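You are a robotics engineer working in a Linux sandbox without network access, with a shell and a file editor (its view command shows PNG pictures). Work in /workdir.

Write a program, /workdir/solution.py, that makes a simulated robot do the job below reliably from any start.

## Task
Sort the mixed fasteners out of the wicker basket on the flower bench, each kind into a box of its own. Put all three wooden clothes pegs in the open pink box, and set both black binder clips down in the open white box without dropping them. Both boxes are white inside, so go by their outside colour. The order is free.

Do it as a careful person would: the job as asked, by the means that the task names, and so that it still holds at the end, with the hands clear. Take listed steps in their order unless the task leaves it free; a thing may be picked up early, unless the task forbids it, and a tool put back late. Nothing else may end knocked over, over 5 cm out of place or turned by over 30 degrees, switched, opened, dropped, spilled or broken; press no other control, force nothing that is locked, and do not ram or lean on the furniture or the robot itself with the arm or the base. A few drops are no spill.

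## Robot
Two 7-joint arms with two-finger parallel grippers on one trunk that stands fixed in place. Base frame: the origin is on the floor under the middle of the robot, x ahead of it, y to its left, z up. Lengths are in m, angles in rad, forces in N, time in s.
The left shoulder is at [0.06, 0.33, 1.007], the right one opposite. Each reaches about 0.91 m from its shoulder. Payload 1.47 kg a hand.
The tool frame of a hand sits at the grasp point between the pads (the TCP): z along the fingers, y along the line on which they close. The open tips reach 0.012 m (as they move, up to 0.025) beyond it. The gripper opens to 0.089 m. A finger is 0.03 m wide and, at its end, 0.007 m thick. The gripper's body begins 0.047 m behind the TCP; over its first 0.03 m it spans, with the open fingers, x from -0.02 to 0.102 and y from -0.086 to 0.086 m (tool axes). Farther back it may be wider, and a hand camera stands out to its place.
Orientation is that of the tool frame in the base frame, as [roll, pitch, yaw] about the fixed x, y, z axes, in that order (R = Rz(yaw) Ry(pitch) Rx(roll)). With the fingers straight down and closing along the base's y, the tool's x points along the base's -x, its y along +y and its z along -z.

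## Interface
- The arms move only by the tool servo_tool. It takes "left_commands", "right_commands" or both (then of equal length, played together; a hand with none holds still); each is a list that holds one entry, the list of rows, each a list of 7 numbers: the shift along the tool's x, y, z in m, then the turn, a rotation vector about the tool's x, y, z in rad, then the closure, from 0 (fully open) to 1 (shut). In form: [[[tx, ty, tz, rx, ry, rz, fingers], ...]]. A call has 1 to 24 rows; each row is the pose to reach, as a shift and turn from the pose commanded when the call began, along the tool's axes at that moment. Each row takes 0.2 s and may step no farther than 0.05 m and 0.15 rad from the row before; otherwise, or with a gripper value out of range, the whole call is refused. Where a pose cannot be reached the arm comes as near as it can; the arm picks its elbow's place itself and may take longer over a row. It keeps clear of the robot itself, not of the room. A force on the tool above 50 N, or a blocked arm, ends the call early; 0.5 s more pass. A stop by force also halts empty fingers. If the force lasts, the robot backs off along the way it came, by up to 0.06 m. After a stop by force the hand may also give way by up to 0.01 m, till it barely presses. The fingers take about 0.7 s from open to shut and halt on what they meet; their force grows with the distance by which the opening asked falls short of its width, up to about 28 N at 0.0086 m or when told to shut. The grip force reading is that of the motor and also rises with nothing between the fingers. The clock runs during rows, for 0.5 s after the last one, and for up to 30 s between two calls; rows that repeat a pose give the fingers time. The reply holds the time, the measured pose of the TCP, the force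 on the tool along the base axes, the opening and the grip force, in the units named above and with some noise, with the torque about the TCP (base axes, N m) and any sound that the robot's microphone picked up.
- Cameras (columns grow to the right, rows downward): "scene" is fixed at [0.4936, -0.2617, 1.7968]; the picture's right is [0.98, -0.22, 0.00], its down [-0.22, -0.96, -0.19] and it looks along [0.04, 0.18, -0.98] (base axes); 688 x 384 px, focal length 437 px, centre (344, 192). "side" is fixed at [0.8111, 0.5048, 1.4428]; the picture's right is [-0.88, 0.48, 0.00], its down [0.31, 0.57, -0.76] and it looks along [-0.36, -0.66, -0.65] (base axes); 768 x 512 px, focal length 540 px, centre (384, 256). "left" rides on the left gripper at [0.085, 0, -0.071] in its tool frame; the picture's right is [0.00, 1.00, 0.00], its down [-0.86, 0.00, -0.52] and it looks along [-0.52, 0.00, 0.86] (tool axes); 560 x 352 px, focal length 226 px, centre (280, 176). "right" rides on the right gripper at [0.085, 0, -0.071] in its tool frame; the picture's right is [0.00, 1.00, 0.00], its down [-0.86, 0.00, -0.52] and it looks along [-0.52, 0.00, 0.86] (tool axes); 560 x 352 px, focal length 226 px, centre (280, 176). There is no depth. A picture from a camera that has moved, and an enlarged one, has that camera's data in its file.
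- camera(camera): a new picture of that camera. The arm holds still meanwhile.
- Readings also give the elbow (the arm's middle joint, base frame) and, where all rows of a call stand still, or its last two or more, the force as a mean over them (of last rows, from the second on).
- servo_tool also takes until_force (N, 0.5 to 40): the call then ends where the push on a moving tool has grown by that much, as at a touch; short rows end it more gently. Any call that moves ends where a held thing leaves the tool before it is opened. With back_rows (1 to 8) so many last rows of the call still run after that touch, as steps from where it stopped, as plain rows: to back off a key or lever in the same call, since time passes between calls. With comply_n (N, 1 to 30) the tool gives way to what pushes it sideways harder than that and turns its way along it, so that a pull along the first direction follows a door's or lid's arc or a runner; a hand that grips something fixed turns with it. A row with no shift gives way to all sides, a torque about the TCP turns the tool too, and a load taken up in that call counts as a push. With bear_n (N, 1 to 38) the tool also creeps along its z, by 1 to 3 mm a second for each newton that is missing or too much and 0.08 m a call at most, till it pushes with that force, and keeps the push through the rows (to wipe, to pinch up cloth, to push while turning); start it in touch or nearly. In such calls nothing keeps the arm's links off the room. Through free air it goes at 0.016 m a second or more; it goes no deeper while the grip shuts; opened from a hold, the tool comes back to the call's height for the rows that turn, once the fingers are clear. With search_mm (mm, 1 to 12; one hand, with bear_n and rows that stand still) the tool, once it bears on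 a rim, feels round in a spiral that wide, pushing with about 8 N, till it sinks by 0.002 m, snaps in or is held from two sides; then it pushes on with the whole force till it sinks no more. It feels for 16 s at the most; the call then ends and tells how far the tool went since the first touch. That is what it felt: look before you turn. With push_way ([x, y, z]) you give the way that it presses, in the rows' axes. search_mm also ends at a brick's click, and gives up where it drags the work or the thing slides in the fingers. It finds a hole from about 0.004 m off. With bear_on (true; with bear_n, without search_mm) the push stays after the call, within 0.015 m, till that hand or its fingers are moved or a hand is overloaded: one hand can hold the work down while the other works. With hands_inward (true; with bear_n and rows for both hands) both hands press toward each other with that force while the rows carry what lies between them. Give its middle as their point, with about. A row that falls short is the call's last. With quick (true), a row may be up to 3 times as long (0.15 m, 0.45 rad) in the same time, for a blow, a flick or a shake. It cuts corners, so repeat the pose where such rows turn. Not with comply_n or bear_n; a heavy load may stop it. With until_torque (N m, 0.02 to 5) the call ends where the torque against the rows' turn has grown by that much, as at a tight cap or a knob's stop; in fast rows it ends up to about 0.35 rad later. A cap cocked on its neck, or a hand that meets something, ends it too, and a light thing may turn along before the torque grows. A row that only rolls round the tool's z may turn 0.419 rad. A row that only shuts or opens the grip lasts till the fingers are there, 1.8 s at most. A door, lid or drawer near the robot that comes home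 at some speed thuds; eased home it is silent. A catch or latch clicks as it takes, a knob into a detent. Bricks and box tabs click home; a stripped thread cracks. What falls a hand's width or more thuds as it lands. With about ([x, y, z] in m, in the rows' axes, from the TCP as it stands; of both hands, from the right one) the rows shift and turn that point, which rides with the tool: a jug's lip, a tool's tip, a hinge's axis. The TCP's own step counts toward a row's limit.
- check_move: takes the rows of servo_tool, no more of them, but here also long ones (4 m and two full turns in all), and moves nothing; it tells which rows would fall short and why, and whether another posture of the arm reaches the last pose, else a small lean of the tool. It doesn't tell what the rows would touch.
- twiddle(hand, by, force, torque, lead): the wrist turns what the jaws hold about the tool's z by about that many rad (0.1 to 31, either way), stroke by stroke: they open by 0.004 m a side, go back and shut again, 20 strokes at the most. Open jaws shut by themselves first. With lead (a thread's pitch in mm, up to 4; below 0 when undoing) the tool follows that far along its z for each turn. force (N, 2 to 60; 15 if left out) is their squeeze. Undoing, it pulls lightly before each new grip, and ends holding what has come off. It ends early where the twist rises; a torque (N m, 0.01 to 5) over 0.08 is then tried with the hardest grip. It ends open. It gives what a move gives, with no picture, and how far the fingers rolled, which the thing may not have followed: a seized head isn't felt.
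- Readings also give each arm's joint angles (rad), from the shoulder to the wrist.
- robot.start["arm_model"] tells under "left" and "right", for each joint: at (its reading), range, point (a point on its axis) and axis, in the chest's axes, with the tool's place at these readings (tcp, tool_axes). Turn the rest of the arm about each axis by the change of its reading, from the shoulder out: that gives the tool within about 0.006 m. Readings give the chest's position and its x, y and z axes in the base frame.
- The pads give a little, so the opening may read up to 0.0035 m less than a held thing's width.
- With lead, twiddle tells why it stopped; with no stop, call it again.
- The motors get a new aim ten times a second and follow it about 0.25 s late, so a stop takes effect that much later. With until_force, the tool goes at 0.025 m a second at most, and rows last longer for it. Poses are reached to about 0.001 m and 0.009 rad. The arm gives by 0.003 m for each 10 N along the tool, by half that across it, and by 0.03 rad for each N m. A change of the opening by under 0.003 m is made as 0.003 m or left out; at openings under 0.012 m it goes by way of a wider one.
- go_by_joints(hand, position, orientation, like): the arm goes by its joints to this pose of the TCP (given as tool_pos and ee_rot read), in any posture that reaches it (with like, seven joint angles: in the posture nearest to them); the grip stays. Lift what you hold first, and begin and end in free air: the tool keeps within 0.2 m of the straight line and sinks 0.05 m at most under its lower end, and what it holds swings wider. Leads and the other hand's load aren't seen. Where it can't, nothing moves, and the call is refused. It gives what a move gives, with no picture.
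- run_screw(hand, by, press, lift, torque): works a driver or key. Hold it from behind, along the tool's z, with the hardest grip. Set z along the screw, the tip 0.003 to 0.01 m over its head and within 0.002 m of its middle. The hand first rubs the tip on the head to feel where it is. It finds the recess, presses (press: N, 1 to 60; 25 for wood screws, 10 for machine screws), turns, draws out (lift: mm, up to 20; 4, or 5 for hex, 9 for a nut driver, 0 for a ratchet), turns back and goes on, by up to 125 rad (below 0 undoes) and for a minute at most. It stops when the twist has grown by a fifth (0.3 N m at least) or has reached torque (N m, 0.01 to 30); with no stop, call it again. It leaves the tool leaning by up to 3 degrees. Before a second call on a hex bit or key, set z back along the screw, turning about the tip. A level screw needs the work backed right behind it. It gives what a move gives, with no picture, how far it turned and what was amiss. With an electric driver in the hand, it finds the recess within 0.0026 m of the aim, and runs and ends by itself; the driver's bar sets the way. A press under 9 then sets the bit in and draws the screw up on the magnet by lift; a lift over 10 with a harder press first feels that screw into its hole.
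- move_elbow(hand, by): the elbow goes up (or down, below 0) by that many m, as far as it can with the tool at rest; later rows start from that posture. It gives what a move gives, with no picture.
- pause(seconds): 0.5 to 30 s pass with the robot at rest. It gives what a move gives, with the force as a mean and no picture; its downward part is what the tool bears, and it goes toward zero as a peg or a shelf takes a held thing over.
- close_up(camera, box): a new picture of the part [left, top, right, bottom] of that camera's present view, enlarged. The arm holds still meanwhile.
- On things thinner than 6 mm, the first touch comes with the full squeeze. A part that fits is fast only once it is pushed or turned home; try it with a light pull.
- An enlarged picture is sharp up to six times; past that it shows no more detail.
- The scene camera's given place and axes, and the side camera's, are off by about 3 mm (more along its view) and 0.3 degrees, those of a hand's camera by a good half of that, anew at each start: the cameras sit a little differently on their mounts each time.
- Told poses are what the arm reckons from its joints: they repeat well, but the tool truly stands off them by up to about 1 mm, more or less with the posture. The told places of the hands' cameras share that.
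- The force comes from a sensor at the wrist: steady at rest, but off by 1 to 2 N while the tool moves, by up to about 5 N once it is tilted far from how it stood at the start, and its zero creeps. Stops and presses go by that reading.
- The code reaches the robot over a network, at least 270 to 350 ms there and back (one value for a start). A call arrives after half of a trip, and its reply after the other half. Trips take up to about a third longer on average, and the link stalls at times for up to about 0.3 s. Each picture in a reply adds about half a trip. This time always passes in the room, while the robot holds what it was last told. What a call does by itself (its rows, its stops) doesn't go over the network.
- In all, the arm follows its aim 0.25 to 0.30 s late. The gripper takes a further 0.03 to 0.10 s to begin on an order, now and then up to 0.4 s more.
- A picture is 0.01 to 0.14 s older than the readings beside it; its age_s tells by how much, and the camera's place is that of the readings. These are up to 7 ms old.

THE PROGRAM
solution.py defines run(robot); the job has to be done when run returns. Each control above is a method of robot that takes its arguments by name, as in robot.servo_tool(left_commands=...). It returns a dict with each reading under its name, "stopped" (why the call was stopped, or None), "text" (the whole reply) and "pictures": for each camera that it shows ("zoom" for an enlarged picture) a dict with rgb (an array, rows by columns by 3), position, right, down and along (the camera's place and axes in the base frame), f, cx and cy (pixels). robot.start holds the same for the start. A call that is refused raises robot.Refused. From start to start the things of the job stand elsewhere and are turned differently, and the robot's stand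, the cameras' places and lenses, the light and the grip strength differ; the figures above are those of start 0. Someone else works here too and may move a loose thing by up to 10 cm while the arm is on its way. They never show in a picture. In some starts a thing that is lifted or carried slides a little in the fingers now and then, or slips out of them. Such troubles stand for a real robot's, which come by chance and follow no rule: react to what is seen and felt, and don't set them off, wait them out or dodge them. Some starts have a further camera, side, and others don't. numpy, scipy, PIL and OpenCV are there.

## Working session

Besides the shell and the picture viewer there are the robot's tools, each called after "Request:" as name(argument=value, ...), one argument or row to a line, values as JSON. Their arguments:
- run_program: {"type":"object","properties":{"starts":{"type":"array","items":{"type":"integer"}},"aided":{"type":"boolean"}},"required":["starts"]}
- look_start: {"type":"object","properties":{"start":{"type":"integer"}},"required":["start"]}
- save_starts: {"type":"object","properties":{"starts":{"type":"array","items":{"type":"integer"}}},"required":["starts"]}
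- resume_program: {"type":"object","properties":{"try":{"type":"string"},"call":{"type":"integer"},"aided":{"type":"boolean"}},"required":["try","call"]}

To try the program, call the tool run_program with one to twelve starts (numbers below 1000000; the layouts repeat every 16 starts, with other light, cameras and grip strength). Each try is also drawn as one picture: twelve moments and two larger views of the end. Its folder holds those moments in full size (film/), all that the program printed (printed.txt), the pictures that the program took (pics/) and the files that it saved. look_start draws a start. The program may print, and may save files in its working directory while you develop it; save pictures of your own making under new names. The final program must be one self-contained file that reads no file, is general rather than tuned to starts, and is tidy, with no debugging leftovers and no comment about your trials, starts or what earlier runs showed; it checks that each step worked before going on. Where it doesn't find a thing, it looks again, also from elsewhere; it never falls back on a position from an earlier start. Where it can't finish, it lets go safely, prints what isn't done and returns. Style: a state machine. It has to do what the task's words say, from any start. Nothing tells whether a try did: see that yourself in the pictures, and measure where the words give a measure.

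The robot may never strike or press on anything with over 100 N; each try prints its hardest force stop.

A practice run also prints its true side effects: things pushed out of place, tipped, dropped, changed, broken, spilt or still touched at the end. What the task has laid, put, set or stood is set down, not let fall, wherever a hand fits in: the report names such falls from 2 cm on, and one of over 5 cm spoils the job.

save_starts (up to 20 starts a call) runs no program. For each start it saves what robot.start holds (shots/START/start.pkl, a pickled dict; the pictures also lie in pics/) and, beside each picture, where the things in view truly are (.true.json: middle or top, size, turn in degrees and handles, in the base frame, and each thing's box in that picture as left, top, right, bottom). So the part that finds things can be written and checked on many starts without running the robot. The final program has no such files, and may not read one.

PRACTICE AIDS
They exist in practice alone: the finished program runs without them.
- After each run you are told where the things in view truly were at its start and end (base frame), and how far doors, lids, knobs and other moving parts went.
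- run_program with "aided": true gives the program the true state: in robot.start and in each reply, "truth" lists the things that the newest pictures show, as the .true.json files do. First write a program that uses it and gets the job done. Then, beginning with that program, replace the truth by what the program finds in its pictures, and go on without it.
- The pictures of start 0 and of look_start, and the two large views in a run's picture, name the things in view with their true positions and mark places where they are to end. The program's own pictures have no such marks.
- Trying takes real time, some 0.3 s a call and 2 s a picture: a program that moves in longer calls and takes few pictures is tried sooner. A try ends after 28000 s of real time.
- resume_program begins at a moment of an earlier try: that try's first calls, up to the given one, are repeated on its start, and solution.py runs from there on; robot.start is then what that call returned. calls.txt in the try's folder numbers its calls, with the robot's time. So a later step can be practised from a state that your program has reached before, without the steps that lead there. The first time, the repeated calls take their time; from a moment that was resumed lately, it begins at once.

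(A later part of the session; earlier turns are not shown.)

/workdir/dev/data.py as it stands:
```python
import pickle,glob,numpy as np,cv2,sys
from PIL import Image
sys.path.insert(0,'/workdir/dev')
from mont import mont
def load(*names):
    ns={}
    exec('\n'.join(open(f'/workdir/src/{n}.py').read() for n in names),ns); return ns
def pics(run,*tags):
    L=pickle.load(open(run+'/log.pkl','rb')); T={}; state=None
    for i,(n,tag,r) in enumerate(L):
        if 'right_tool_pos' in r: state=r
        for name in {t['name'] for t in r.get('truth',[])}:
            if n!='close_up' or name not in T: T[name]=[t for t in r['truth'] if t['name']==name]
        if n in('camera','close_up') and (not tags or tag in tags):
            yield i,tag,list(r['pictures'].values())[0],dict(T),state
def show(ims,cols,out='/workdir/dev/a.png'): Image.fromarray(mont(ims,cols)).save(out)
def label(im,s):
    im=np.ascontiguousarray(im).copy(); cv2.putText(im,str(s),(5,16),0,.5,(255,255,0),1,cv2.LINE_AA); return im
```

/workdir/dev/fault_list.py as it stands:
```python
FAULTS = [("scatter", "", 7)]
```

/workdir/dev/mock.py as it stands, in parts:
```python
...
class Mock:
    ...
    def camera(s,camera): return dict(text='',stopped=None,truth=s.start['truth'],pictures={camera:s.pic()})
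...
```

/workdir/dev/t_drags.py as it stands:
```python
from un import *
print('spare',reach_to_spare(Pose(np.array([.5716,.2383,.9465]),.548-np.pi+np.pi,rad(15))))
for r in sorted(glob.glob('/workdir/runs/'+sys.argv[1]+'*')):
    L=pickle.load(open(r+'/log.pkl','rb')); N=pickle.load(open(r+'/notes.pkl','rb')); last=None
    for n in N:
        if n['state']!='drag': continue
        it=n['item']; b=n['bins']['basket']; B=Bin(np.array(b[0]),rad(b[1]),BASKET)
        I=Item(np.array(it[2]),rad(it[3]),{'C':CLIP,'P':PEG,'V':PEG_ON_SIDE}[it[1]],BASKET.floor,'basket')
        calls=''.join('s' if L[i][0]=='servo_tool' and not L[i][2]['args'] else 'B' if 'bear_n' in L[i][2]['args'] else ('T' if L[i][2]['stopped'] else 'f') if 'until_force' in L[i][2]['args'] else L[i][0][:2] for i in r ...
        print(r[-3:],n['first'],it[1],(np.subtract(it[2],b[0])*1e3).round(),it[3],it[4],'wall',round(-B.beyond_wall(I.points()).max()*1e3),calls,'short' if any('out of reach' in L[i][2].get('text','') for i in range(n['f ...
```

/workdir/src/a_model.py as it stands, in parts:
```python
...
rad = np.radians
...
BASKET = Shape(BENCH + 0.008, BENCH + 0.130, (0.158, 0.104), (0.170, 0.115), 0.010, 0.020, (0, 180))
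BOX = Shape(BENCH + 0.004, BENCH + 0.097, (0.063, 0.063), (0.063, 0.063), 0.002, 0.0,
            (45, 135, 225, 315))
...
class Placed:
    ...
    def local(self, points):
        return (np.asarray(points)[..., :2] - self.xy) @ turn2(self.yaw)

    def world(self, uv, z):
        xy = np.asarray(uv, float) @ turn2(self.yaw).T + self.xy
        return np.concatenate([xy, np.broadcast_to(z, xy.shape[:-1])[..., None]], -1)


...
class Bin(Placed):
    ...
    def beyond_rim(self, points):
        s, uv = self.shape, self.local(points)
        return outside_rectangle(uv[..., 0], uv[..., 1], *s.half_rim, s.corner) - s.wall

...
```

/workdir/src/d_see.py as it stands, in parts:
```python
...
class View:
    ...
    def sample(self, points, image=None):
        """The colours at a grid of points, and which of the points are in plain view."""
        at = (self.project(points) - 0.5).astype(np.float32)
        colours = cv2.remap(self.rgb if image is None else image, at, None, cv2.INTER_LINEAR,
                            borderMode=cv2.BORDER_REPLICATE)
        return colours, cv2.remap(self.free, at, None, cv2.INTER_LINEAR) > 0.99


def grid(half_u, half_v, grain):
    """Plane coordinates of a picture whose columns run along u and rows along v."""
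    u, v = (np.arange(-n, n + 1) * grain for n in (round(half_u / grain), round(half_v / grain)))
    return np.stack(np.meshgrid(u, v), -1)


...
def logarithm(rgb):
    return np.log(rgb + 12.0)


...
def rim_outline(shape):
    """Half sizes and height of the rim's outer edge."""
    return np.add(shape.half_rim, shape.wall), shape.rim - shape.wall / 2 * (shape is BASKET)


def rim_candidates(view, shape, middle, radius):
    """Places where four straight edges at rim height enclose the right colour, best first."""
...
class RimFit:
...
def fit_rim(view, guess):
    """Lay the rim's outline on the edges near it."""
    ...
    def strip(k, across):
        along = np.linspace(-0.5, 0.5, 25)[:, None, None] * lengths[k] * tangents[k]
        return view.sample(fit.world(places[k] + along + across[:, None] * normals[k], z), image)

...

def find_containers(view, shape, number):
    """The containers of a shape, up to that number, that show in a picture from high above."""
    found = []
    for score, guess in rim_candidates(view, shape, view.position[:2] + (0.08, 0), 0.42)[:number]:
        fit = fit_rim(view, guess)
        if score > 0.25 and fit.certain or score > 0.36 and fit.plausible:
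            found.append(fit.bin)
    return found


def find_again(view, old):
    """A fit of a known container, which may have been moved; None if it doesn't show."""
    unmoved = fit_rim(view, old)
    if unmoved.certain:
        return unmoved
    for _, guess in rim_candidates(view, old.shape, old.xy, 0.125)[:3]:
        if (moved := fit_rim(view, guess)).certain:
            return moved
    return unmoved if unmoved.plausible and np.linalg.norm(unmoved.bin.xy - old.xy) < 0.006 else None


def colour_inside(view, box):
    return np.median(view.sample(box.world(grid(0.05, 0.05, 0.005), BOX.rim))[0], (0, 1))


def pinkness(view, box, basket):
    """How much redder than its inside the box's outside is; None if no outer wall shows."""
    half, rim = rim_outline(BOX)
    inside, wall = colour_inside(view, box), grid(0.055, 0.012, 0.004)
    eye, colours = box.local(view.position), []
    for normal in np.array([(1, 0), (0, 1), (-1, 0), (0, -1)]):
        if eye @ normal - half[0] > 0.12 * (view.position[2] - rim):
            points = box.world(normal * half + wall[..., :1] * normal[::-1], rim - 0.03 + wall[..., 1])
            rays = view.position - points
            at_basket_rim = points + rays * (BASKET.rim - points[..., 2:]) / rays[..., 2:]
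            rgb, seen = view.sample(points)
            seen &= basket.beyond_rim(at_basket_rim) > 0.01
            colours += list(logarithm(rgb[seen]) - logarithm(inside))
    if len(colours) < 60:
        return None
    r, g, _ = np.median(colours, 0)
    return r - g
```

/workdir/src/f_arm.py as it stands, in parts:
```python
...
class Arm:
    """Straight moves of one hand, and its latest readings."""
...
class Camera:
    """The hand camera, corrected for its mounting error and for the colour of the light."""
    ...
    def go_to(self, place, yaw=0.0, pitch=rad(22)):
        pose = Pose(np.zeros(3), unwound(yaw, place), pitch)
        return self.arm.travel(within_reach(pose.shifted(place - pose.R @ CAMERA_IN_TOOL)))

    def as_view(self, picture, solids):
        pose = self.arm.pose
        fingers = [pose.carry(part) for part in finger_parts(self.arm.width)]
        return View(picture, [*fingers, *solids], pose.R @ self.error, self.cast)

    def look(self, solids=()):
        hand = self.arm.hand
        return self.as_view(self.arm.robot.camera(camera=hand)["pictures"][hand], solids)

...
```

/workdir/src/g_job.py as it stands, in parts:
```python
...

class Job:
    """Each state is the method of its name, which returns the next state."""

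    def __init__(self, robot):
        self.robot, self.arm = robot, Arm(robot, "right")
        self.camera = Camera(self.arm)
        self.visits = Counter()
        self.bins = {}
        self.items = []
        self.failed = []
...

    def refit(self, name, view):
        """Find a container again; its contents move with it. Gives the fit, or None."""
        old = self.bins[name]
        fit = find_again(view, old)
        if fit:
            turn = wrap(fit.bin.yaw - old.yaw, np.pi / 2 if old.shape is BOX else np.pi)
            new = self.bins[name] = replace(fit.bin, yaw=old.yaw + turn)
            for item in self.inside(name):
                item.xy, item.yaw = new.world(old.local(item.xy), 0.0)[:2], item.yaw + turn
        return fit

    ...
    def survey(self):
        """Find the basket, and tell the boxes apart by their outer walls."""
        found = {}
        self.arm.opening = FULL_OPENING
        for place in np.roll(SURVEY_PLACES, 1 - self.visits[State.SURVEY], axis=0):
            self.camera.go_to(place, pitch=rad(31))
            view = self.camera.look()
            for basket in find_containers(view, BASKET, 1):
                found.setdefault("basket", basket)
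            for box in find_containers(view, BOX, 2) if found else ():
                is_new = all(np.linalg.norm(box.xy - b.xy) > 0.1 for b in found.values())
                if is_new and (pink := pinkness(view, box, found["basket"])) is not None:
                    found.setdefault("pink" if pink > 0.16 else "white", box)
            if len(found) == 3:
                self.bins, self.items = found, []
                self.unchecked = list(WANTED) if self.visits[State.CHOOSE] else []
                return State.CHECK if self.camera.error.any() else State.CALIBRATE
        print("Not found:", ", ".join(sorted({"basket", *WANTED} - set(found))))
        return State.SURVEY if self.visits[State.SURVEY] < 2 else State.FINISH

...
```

View /workdir/dev/a.png

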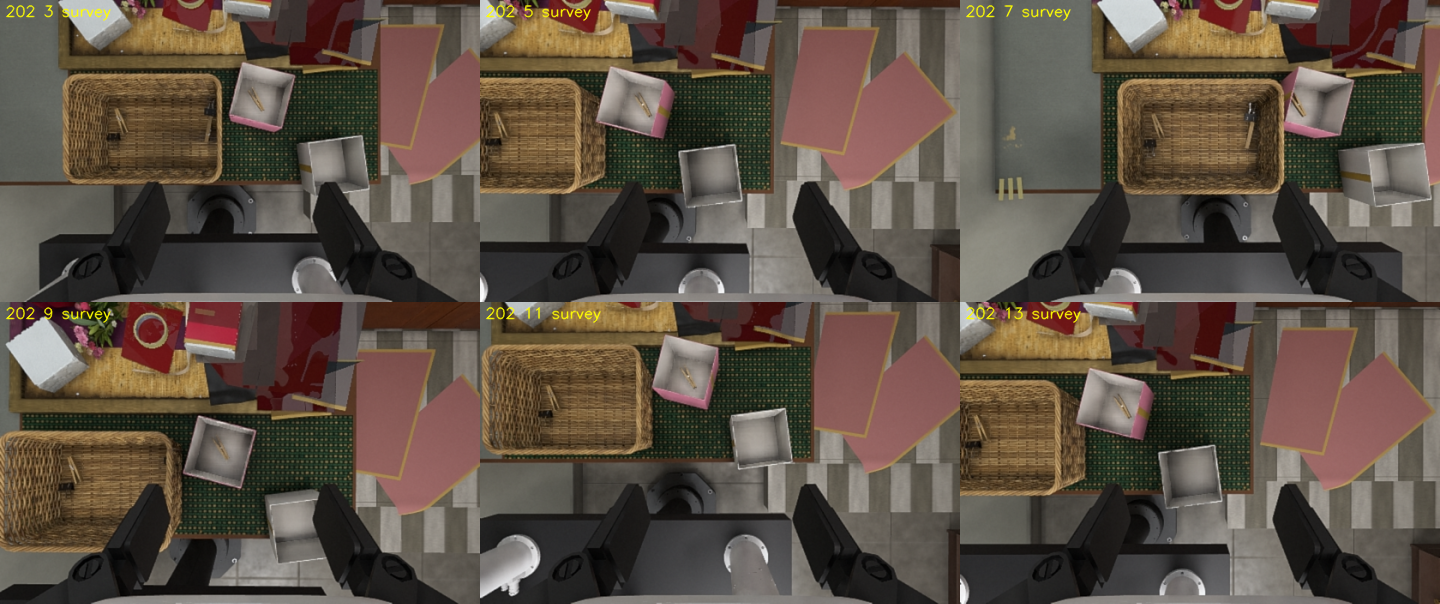

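```bash
cd /workdir; python3 - <<'E'
p='src/d_see.py'; s=open(p).read()
old=s[s.index("def find_containers("):s.index("def find_again(")]
new='''def find_containers(view, shape):
    """The containers of a shape that show in a picture from high above, clearest first."""
    found = []
    for score, guess in rim_candidates(view, shape, view.position[:2] + (0.08, 0), 0.42)[:5]:
        fit = fit_rim(view, guess)
        if score > 0.25 and fit.certain or score > 0.36 and fit.plausible:
            found.append(fit.bin)
    return found


'''
s=s.replace(old,new)
old=s[s.index("    return unmoved if unmoved.plausible"):s.index("def colour_inside(")]
s=s.replace(old,'''    stayed = np.linalg.norm(unmoved.bin.xy - old.xy) < 0.006
    return unmoved if unmoved.plausible and stayed else None


''')
old=s[s.index("def pinkness("):]
new='''def colour_outside(view, box, neighbours):
    """Pink if the box's outside is clearly redder than its inside, else white; None if no
    outer wall shows."""
    half, rim = rim_outline(BOX)
    inside, wall = colour_inside(view, box), grid(0.055, 0.012, 0.004)
    eye, colours = box.local(view.position), []
    for normal in np.array([(1, 0), (0, 1), (-1, 0), (0, -1)]):
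        if eye @ normal - half[0] > 0.12 * (view.position[2] - rim):
            uv = normal * half + wall[..., :1] * normal[::-1]
            points = box.world(uv, rim - 0.03 + wall[..., 1])
            rgb, seen = view.sample(points)
            rays = view.position - points
            for other in neighbours:
                at_its_rim = points + rays * (other.shape.rim - points[..., 2:]) / rays[..., 2:]
                seen &= other.beyond_rim(at_its_rim) > 0.005
            colours += list(logarithm(rgb[seen]) - logarithm(inside))
    if len(colours) < 60:
        return None
    r, g, _ = np.median(colours, 0)
    return "pink" if r - g > 0.16 else "white"
'''
s=s.replace(old,new); open(p,'w').write(s)

p='src/g_job.py'; s=open(p).read()
old=s[s.index("            for basket in find_containers(view, BASKET, 1):"):s.index("            if len(found) == 3:")]
new='''            for basket in find_containers(view, BASKET):
                found.setdefault("basket", basket)
            boxes = find_containers(view, BOX) if found else []
            for box in boxes:
                if len(found) < 3 and all(apart(box, known) for known in found.values()):
                    neighbours = [b for b in (*found.values(), *boxes) if apart(box, b)]
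                    if colour := self.colour_of(box, neighbours, view):
                        found.setdefault(colour, box)
'''
s=s.replace(old,new)
s=s.replace('''    def refit(self, name, view):''','''    def colour_of(self, box, neighbours, view):
        """The colour of a box, seen from aside if the view shows none of its outer walls."""
        if colour := colour_outside(view, box, neighbours):
            return colour
        for aside in ((0.0, -0.20), (0.0, 0.20), (0.16, 0.0)):
            self.camera.go_to(np.append(box.xy + aside, 1.20), pitch=rad(31))
            view = self.camera.look()
            fit = find_again(view, box)
            if colour := fit and colour_outside(view, fit.bin, neighbours):
                return colour
        return None

    def refit(self, name, view):''')
s=s.replace('''class Job:
''','''def apart(one, other):
    return np.linalg.norm(one.xy - other.xy) > 0.1


class Job:
''')
open(p,'w').write(s)
E
cd dev; sed -i '/^print(.spare/d' t_drags.py; python3 t_drags.py 020; cat > t_survey2.py <<'E'
"""Containers and colours in all survey pictures of unaided-style logs."""
from un import *
from multiprocessing import Pool
cv2.setNumThreads(1)
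def one(r):
    L=pickle.load(open(r+'/log.pkl','rb')); o=[]
    for i,(n,t,x) in enumerate(L):
        if 'right_tool_pos' in x: a=Arm(types.SimpleNamespace(start=x),'right')
        if n=='camera' and t=='survey' and len(o)<5:
            v=Camera(a).as_view(x['pictures']['right'],()); K=find_containers(v,BASKET); X=find_containers(v,BOX)
            o.append(f"K{len(K)} "+' '.join(f"{(colour_outside(v,b,[*K[:1],*[c for c in X if c is not b]]) or '?')[0]}{(b.xy*100).round().astype(int).tolist()}" for b in X))
    return r[-8:].strip('_start'),o
if __name__=='__main__':
    with Pool(2) as p:
        for n,o in sorted(p.map(one,[r for a in sys.argv[1:] for r in glob.glob('/workdir/runs/'+a+'*')]),key=lambda x:int(x[0])%16): print(int(n)%16,n,' | '.join(o))
E
python3 t_survey2.py 01[3-9]
```

```text
200 32 V [ 12. 113.] 153 0.91 wall 21 scaclcasfTBs 
200 66 P [  9. 150.] -3 0.89 wall 1 scaclcassfTBs short
200 80 P [-83. -90.] 89 0.84 wall 15 scaclcasfTBs 
200 114 V [  5. 147.] 1 0.83 wall 2 scacl 
200 120 V [  4. 147.] 2 0.83 wall 1 scacl 
200 126 V [  4. 147.] 1 0.83 wall 2 scacl 
0 48 K1 p[65, -18] | K0 p[65, -18] w[63, -38]
1 49 K1 ?[44, -18] p[50, -39] | K0 ?[50, -39] w[44, -18]
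1 49 K1 ?[44, -18] p[50, -39] | K0 ?[50, -39] w[43, -18]
2 50 K1 w[45, -43] p[63, -26]
2 66 K1 w[45, -43] p[63, -26]
3 83 K1 w[52, -25] | K0 w[52, -25] p[57, -43]
3 51 K1 w[52, -25] p[58, -44]
3 67 K1 w[52, -25] p[57, -44]
4 68 K1 p[63, -20] w[46, -31]
4 52 K1 p[63, -20] w[46, -32]
5 69 K1 ?[44, -19] p[62, -17] | K0 p[62, -17] w[44, -19]
5 53 K1 ?[43, -19] p[61, -17] | K0 p[61, -17] w[43, -19]
6 54 K1 ?[43, -16] p[49, -39] | K0 ?[49, -38] w[43, -16] | K1 ?[43, -17]
6 70 K1 ?[43, -16] p[49, -38] | K0 ?[49, -38] w[43, -16]
7 71 K1 ?[48, -24] p[54, -46] | K0 ?[54, -46] w[48, -24]
7 55 K1 ?[47, -23] p[54, -46] | K0 ?[54, -46] w[48, -24]
8 200 K1 ?[50, -17] p[52, -39] | K0 ?[52, -39] w[50, -17]
8 56 K1 ?[50, -17] p[52, -39] | K0 ?[52, -39] w[50, -17]
8 72 K1 ?[50, -17] p[52, -39] | K0 ?[52, -39] w[50, -18]
9 201 K1 w[45, -33] p[63, -25]
9 57 K1 w[45, -33] p[63, -25]
10 58 K1 p[57, -17] w[39, -36]
10 202 K1 p[56, -17] w[39, -36]
10 202 K1 p[56, -17] w[39, -36] | K0 ?[39, -36] p[56, -18] | K1 p[56, -17] | K0 ?[56, -18] | K1 ?[39, -36] p[56, -18]
10 74 K1 p[56, -17] w[39, -35]
11 203 K1 w[47, -37] p[63, -20]
11 59 K1 w[47, -37] p[63, -20]
11 75 K1 w[47, -37] p[63, -20]
12 76 K1 p[63, -20] w[48, -26]
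12 204 K1 p[63, -20] w[48, -26]
12 60 K1 w[48, -26] p[63, -20]
13 205 K1 ?[45, -20] p[63, -20] | K0 p[63, -20] w[45, -20] | K0  | K0  | K0 
13 61 K1 ?[45, -20] p[63, -20] | K0 p[63, -20] w[45, -20]
14 62 K1 w[55, -40] p[58, -20]
14 78 K1 w[55, -40] p[58, -20]
15 63 K1 ?[46, -23] p[63, -25] | K0 p[63, -25] w[46, -23]
```

```bash
cd /workdir && ls && wc -l src/*.py dev/wrap.py && cat dev/build.sh
```

```text
dev
pics
runs
shots
solution.py
src
start0
  247 src/a_model.py
  211 src/b_plan.py
  215 src/d_see.py
  164 src/e_items.py
  128 src/f_arm.py
  406 src/g_job.py
   48 dev/wrap.py
 1419 total
#!/bin/sh
cd /workdir; cat src/[a-g]_*.py > solution.py
[ "$1" = final ] || cat dev/wrap.py >> solution.py
[ "$1" = faults ] && cat dev/faults.py dev/fault_list.py >> solution.py
python3 -c "import runpy; runpy.run_path('solution.py')" && wc -l solution.py
```

```bash
cd /workdir && cat src/a_model.py src/b_plan.py
```

```text
"""Sort clothes pegs and binder clips out of a basket, each kind into its own box.

The right arm does the work and finds everything with its hand camera. The job is a
state machine (class Job); it rests on a model of the hand and of the containers, by
which each grasp and each set-down is checked for room before the arm moves.
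"""
import itertools
from collections import Counter
from dataclasses import dataclass, replace
from enum import Enum, auto

import cv2
import numpy as np
from scipy import ndimage, optimize
from scipy.spatial.transform import Rotation

rad = np.radians

# ---------------------------------------------------------------- the things of the job

BENCH = 0.740


@dataclass(frozen=True)
class Shape:
    """An open container: heights, half sizes of its inside at floor and rim, and the yaws
    at which the hand fits in."""
    floor: float
    rim: float
    half_floor: tuple
    half_rim: tuple
    wall: float
    corner: float
    hand_yaws: tuple


BASKET = Shape(BENCH + 0.008, BENCH + 0.130, (0.158, 0.104), (0.170, 0.115), 0.010, 0.020, (0, 180))
BOX = Shape(BENCH + 0.004, BENCH + 0.097, (0.063, 0.063), (0.063, 0.063), 0.002, 0.0,
            (45, 135, 225, 315))


@dataclass(frozen=True)
class Kind:
    """A fastener as it lies. Blocks are (from, to, half width, height) along its axis,
    measured from the place where it is gripped. The grip may slide so far from there, and
    only over the tall stretch does the first block have its full height."""
    name: str
    box: str
    width: float
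    blocks: tuple
    slide: float
    tall: tuple = (-0.036, 0.036)


PEG = Kind("clothes peg", "pink", 0.010, ((-0.036, 0.036, 0.005, 0.015),), 0.016)
PEG_ON_SIDE = Kind("clothes peg", "pink", 0.015, ((-0.036, 0.036, 0.008, 0.010),), 0.008)
CLIP = Kind("binder clip", "white", 0.032,
            ((-0.010, 0.010, 0.016, 0.017), (0.010, 0.040, 0.010, 0.016)), 0.006, (0.005, 0.005))
WANTED = {"pink": 3, "white": 2}


def turn2(yaw):
    return np.array([[np.cos(yaw), -np.sin(yaw)], [np.sin(yaw), np.cos(yaw)]])


def wrap(angle, period=2 * np.pi):
    return (angle + period / 2) % period - period / 2


def outside_rectangle(u, v, half_u, half_v, corner=0.0):
    """Signed distance from a rounded rectangle, negative inside."""
    du, dv = np.abs(u) - half_u + corner, np.abs(v) - half_v + corner
    return (np.hypot(np.maximum(du, 0), np.maximum(dv, 0))
            + np.minimum(np.maximum(du, dv), 0) - corner)


def wireframe(low_ring, high_ring, step=0.005):
    """Points along the edges of the solid between two polygons."""
    low, high = np.asarray(low_ring, float), np.asarray(high_ring, float)
    edges = [*zip(low, np.roll(low, 1, 0)), *zip(high, np.roll(high, 1, 0)), *zip(low, high)]
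    return np.vstack([np.linspace(a, b, int(np.linalg.norm(b - a) / step) + 2)
                      for a, b in edges])


def cuboid(x0, x1, y0, y1, z0, z1):
    ring = ((x0, y0), (x1, y0), (x1, y1), (x0, y1))
    return wireframe([(*c, z0) for c in ring], [(*c, z1) for c in ring])


@dataclass
class Placed:
    xy: np.ndarray
    yaw: float

    def local(self, points):
        return (np.asarray(points)[..., :2] - self.xy) @ turn2(self.yaw)

    def world(self, uv, z):
        xy = np.asarray(uv, float) @ turn2(self.yaw).T + self.xy
        return np.concatenate([xy, np.broadcast_to(z, xy.shape[:-1])[..., None]], -1)


@dataclass
class Bin(Placed):
    shape: Shape

    def beyond_wall(self, points):
        """How far points lie outside the inner face of the wall."""
        s, uv = self.shape, self.local(points)
        up = np.clip((points[..., 2] - s.floor) / (s.rim - s.floor), 0, 1)
        half = [f + up * (r - f) for f, r in zip(s.half_floor, s.half_rim)]
        return outside_rectangle(uv[..., 0], uv[..., 1], *half, s.corner)

    def beyond_rim(self, points):
        s, uv = self.shape, self.local(points)
        return outside_rectangle(uv[..., 0], uv[..., 1], *s.half_rim, s.corner) - s.wall

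    def distance(self, points):
        level = np.maximum(-self.beyond_wall(points), self.beyond_rim(points))
        above = points[..., 2] - self.shape.rim
        return np.where(above > 0, np.hypot(np.maximum(level, 0), above), level)

    def solid(self):
        u, v = np.add(self.shape.half_rim, self.shape.wall)
        own = cuboid(-u, u, -v, v, BENCH, self.shape.rim)
        return self.world(own[:, :2], own[:, 2])


@dataclass
class Item(Placed):
    kind: Kind
    floor: float
    where: str
    score: float = 0.0

    def points(self, blocks=None):
        own = np.vstack([cuboid(a, b, -half, half, 0, high)
                         for a, b, half, high in self.kind.blocks[:blocks]])
        return self.world(own[:, :2], own[:, 2] + self.floor)

    def distance(self, points, blocks=None):
        uv, gaps = self.local(points), []
        for a, b, half, high in self.kind.blocks[:blocks]:
            level = outside_rectangle(uv[..., 0] - (a + b) / 2, uv[..., 1], (b - a) / 2, half)
            above = points[..., 2] - self.floor - high
            gaps.append(np.where(above > 0, np.hypot(np.maximum(level, 0), above),
                                 np.maximum(level, above)))
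        return np.min(gaps, 0)


# ---------------------------------------------------------------- the hand

FULL_OPENING = 0.0887
SHOULDER = {"right": np.array([0.06, -0.33, 1.007]), "left": np.array([0.06, 0.33, 1.007])}
CAMERA_IN_TOOL = np.array([0.085, 0.0, -0.071])
FINGERS_DOWN = np.diag([1.0, -1.0, -1.0])


@dataclass
class Pose:
    """The TCP's place and the tool's angles: yaw is the way to the camera's side, pitch
    raises that side, roll leans the hand along the line on which it closes."""
    p: np.ndarray
    yaw: float
    pitch: float = 0.0
    roll: float = 0.0

    @property
    def angles(self):
        return np.array([self.yaw, self.pitch, self.roll])

    @property
    def R(self):
        turn = Rotation.from_euler("ZXY", [self.yaw, self.roll, -self.pitch])
        return turn.as_matrix() @ FINGERS_DOWN

    def shifted(self, by):
        return replace(self, p=self.p + by)

    def at_height(self, z):
        return replace(self, p=np.array([self.p[0], self.p[1], z]))

    def carry(self, tool_points):
        return tool_points @ self.R.T + self.p


def azimuth(p, hand="right"):
    return np.arctan2(p[1] - SHOULDER[hand][1], p[0] - SHOULDER[hand][0])


def unwound(yaw, p, hand="right"):
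    """The yaw in the winding that the last wrist joint allows at this place."""
    middle = azimuth(p, hand)
    return middle + wrap(yaw - middle)


def slack(pose):
    """How much farther the right arm could stretch than this pose asks."""
    z = pose.R[:, 2]
    to_wrist = pose.p - 0.247 * z - SHOULDER["right"]
    along = to_wrist @ z
    return 0.640 - np.hypot(np.linalg.norm(to_wrist - along * z) - 0.076, along)


def knuckle_angle(opening):
    return np.arcsin((opening / 2 - 0.009) / 0.055)


def tip_depth(opening):
    return 0.055 * np.cos(knuckle_angle(opening)) - 0.030


def body_points():
    def section(half_x, half_y, z):
        quarter = [(half_x, half_y - 0.012), (half_x - 0.008, half_y)]
        half = quarter + [(-x, y) for x, y in quarter[::-1]]
        return [(x, y, z) for x, y in half + [(-x, -y) for x, y in half]]

    housing = ((0.101, -0.064), (0.114, -0.087), (0.091, -0.101), (0.078, -0.079))
    return np.vstack([
        wireframe(section(0.023, 0.049, -0.047), section(0.031, 0.052, -0.100)),
        wireframe(section(0.031, 0.052, -0.100), section(0.040, 0.048, -0.170), 0.008),
        cuboid(-0.057, -0.030, -0.018, 0.018, -0.124, -0.083),
        wireframe([(x, -0.014, z) for x, z in housing], [(x, 0.014, z) for x, z in housing]),
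        np.linspace((0.036, 0, -0.118), (0.085, 0, -0.086), 12)])


BODY = body_points()


def finger_parts(opening):
    """Both fingers and their links, each as the points of a nearly convex solid."""
    y, tip, bend = opening / 2, tip_depth(opening), knuckle_angle(opening) + 0.5
    finger = np.vstack([cuboid(-0.016, 0.016, y, y + 0.007, tip - 0.040, tip),
                        cuboid(-0.008, 0.008, y + 0.007, y + 0.013, tip - 0.045, tip - 0.008)])
    outline = [(y + 0.008, tip - 0.040), (y + 0.018, tip - 0.043), (y + 0.034, tip - 0.060),
               (0.036 + 0.055 * np.sin(bend), -0.091 + 0.055 * np.cos(bend)), (0.046, -0.090)]
    link = wireframe([(-0.008, *c) for c in outline], [(0.008, *c) for c in outline])
    return [part * (1, side, 1) for part in (finger, link) for side in (1, -1)]


def hand_points(opening):
    return np.vstack([*finger_parts(opening), BODY])


def clearance(points, obstacles):
    return min((o.distance(points).min() for o in obstacles), default=1.0)


# ---------------------------------------------------------------- planning

CARRY_Z = BASKET.rim + 0.075
GOOD_PITCH = rad(15)
TIP_GAP = 0.001
LEAST_BITE = 0.0065
MOST_WRIST_TURN = 2.6
RELEASE = 0.007


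@dataclass
class Grasp:
    item: Item
    pose: Pose
    opening: float

    @property
    def entry(self):
        """The pose from which the fingers slide down along the item's sides."""
        up = Rotation.from_euler("ZX", [self.pose.yaw, self.pose.roll]).apply([0, 0, 0.02])
        return self.pose.shifted(up)

    def held_points(self):
        """The item in the tool frame, once the jaws have centred and squared it."""
        tip = np.array([0.0, 0.0, tip_depth(self.item.kind.width)])
        item = replace(self.item, yaw=self.item.yaw + wrap(self.pose.yaw - self.item.yaw, np.pi))
        under = self.pose.carry(tip)
        under[:2] = item.world([item.local(under)[0], 0.0], 0.0)[:2]
        return (item.points() - under) @ replace(self.pose, roll=0.0).R + tip


def shortfall(gap, wish):
    return max(0.0, 1.0 - gap / wish) ** 2


def cheapest(candidates, penalty):
    """Of (cost, plan) pairs, the plan whose cost plus penalty is least, and that sum."""
    best, least = None, np.inf
    for cost, plan in sorted(candidates, key=lambda c: c[0]):
        if cost >= least:
            break
        total = cost + penalty(plan)
        if total < least:
            best, least = plan, total
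    return best, least


def reach_penalty(pose):
    spare = min(slack(pose), slack(pose.at_height(CARRY_Z)))
    if spare <= 0 or abs(wrap(pose.yaw - azimuth(pose.p))) > MOST_WRIST_TURN:
        return np.inf
    return shortfall(spare, 0.03)


def wall_penalty(points, bins, least=0.003):
    gap = clearance(points, bins)
    return 6 * shortfall(gap, 0.009) if gap > least else np.inf


def plan_grasp(item, bins, others, yaw_near=None):
    """The most upright grasp across the item that leaves the hand room, and its cost."""
    kind, candidates, hands = item.kind, [], {}
    tip, height = np.array([0.0, 0.0, tip_depth(kind.width)]), kind.blocks[0][3]
    for flip, skew, play in itertools.product((0, np.pi), rad([0, -15, 15]), (0.012, 0.009)):
        yaw = unwound(item.yaw + flip + skew, item.xy)
        if yaw_near is not None and abs(yaw - yaw_near) > np.pi / 2:
            continue
        opening = kind.width + play + min(0.032, 2 * kind.blocks[0][1]) * abs(np.sin(skew))
        hands[opening] = hand_points(opening)
        corners = np.array([(x, y, 0) for x in (-0.016, 0.016)
                            for y in (-opening / 2 - 0.007, opening / 2 + 0.007)])
        for pitch, roll in itertools.product(rad(np.arange(-10, 41, 5)), rad(np.arange(-18, 19, 3))):
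            R = Pose(tip, yaw, pitch, roll).R
            lift = TIP_GAP - (corners @ R[2]).min()
            aside, slope = (lift - height / 2) * np.tan(roll), R[2, 0] * np.cos(flip)
            for slide in np.linspace(-1, 1, 3 if skew else 5) * kind.slide:
                contact = np.clip(slide - 0.008 * np.sign(slope), *kind.tall)
                bite = height - lift - abs(R[2, 1]) * kind.width / 2 - slope * (contact - slide)
                if bite < LEAST_BITE:
                    continue
                along = item.world([slide, 0.0], 0.0)[:2]
                under = Placed(along, yaw).world([0.010 * R[2, 0], -aside], item.floor + lift)
                cost = (abs(pitch - GOOD_PITCH) / rad(15) + abs(roll) / rad(12) + abs(skew) / rad(5)
                        + 0.4 * abs(slide) / kind.slide + 0.5 * (play < 0.012)
                        + 8 * shortfall(bite, 0.011) + 0.1 * abs(yaw - azimuth(item.xy))
                        + 1.0 * (kind is CLIP and flip != 0))
                pose = Pose(under - R @ tip, yaw, pitch, roll)
                candidates.append((cost, Grasp(item, pose, opening)))

    def penalty(grasp):
        points = grasp.pose.carry(hands[grasp.opening])
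        if wall_penalty(points[::7], bins) == np.inf:
            return np.inf
        points = np.vstack([points, points + grasp.entry.p - grasp.pose.p])
        gap = clearance(points[points[:, 2] < item.floor + 0.04], others)
        if gap < 0.001:
            return np.inf
        return 3 * shortfall(gap, 0.006) + wall_penalty(points, bins) + reach_penalty(grasp.pose)

    return cheapest(candidates, penalty)


@dataclass
class Drag:
    pose: Pose
    opening: float
    by: np.ndarray


def way_into_the_open(item, bins, others, may_end_at):
    """The shift that gives the item the most room, or None."""
    body = item.points()

    def room(by):
        if clearance(body + by / 4, bins) < min(clearance(body, bins), 0.002) - 0.001:
            return -np.inf
        return (min(clearance(body + by, bins), 0.06) + min(clearance(body + by, others), 0.02)
                + min(clearance(body + by / 2, others), 0.0) - 0.1 * np.linalg.norm(by))

    shifts = [length * np.array([np.cos(way), np.sin(way), 0])
              for length in (0.02, 0.035, 0.05, 0.065) for way in rad(np.arange(0, 360, 15))]
    shifts = [by for by in shifts if room(by) > -np.inf and may_end_at(item.xy + by[:2])]
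    return max(shifts, key=room, default=None)


def plan_drag(item, by, bins, others):
    """How to set a fingertip's lowest edge on the item's top, to draw it by that shift. A
    slanted face would only wedge it back. Close to a wall, the hand opens a little and
    presses with the outer finger alone."""
    _, _, half, height = item.kind.blocks[0]
    spots = np.unique([(np.clip(u, *item.kind.tall), v) for u in np.linspace(-0.026, 0.026, 5)
                       for v in np.linspace(-1, 1, 5) * (half - 0.003)], axis=0)
    hands = {opening: hand_points(opening) for opening in (0.0, 0.014, 0.020, 0.028)}
    leans = rad([-30, -25, -20, -15, -10, 10, 15, 20, 25, 30])
    stances = [(0.0, pitch, 0.0) for pitch in (0.0, *leans, rad(40))]
    stances += [(opening, 0.0, roll) for opening in hands for roll in leans]
    square = min(bins, key=lambda b: np.linalg.norm(b.xy - item.xy)).yaw
    candidates = []
    for turn, (opening, pitch, roll) in itertools.product(rad(np.arange(0, 360, 15)), stances):
        pose = Pose(np.zeros(3), unwound(square + turn, item.xy), pitch, roll)
        R = pose.R
        across = opening / 2 * np.sign(R[2, 1]) if opening else -0.007 * np.sign(R[2, 1].round(3))
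        edge = R @ (-0.016 * np.sign(R[2, 0].round(3)), across, tip_depth(opening))
        if opening and height - (opening + 0.007) * abs(R[2, 1]) < 0.002:
            continue
        for spot in spots:
            cost = (np.hypot(pitch, roll) / rad(20) + bool(opening) + abs(spot[0]) / 0.03
                    + 4 * shortfall(half - abs(spot[1]), 0.006)
                    + 0.1 * abs(pose.yaw - azimuth(item.xy)))
            at = item.world(spot, item.floor + height) - edge
            candidates.append((cost, Drag(pose.shifted(at), opening, by)))

    def penalty(drag):
        points = drag.pose.carry(hands[drag.opening])
        if wall_penalty(points[::7], bins, 0.0) == np.inf:
            return np.inf
        low = points[points[:, 2] < item.floor + 0.04]
        if item.distance(low).min() < -0.0005:
            return np.inf
        way = np.vstack([points, points + by / 2, points + by])
        return (wall_penalty(way, bins, 0.0) + reach_penalty(drag.pose)
                + 3 * shortfall(clearance(low, others), 0.002))

    return cheapest(candidates, penalty)[0]


def plan_set_down(grasp, into, bins, inside, more_to_come, yaw_near=None):
    """The pose at which the held item meets a container's floor: clear of the walls and of
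    what lies there, and off the middle if more is to come."""
    kind, shape, held = grasp.item.kind, into.shape, grasp.held_points()
    both, room = np.vstack([held, hand_points(kind.width + RELEASE)]), np.array(shape.half_floor)
    candidates = []
    for turn, skew, tilt, roll in itertools.product(
            rad(shape.hand_yaws), rad([0, -10, 10]), rad(np.arange(-25, 26, 5)),
            rad([0, -7, 7, -14, 14])):
        yaw = unwound(into.yaw + turn + skew, into.xy)
        if yaw_near is not None and abs(yaw - yaw_near) > np.pi / 4:
            continue
        pose = Pose(np.array([*into.xy, 0.0]), yaw, grasp.pose.pitch + tilt, roll)
        points = pose.carry(both)
        height = shape.floor - points[:, 2].min()
        points[:, 2] += height
        uv = into.local(points[points[:, 2] < shape.rim + 0.006])
        low, high = -room - uv.min(0), room - uv.max(0)
        slack = (high - low) / 2
        if slack.min() < 0.003:
            continue
        fall = points[:len(held), 2].mean() - shape.floor - kind.blocks[0][3] / 2
        margin = np.minimum(slack, np.maximum(0.007, slack / 3))
        for shift in itertools.product(*np.linspace(low + margin, high - margin, 3).T):
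            by = into.world(shift, height) - (*into.xy, 0.0)
            off_middle = np.linalg.norm(points[:len(held), :2] + by[:2] - into.xy, axis=1).min()
            walls = min((shift - low).min(), (high - shift).min())
            cost = (abs(tilt) / rad(25) + abs(roll) / rad(15) + abs(skew) / rad(60)
                    + (fall / 0.009) ** 2 + 8 * shortfall(walls, 0.011)
                    + 0.25 * abs(yaw - grasp.pose.yaw) + 0.15 * abs(yaw - azimuth(into.xy))
                    + (6 * shortfall(off_middle, 0.028) if more_to_come else 3 * off_middle))
            candidates.append((cost, pose.shifted(by)))

    def penalty(pose):
        points = pose.carry(both)
        things = clearance(points[points[:, 2] < shape.floor + 0.04], inside)
        neighbours = clearance(points, [b for b in bins if b is not into])
        if neighbours < 0.005:
            return np.inf
        return (4 * shortfall(neighbours, 0.012) + reach_penalty(pose)
                + min(5 * shortfall(things, 0.005), 12 + 300 * abs(things)))

    return cheapest(candidates, penalty)[0]
```

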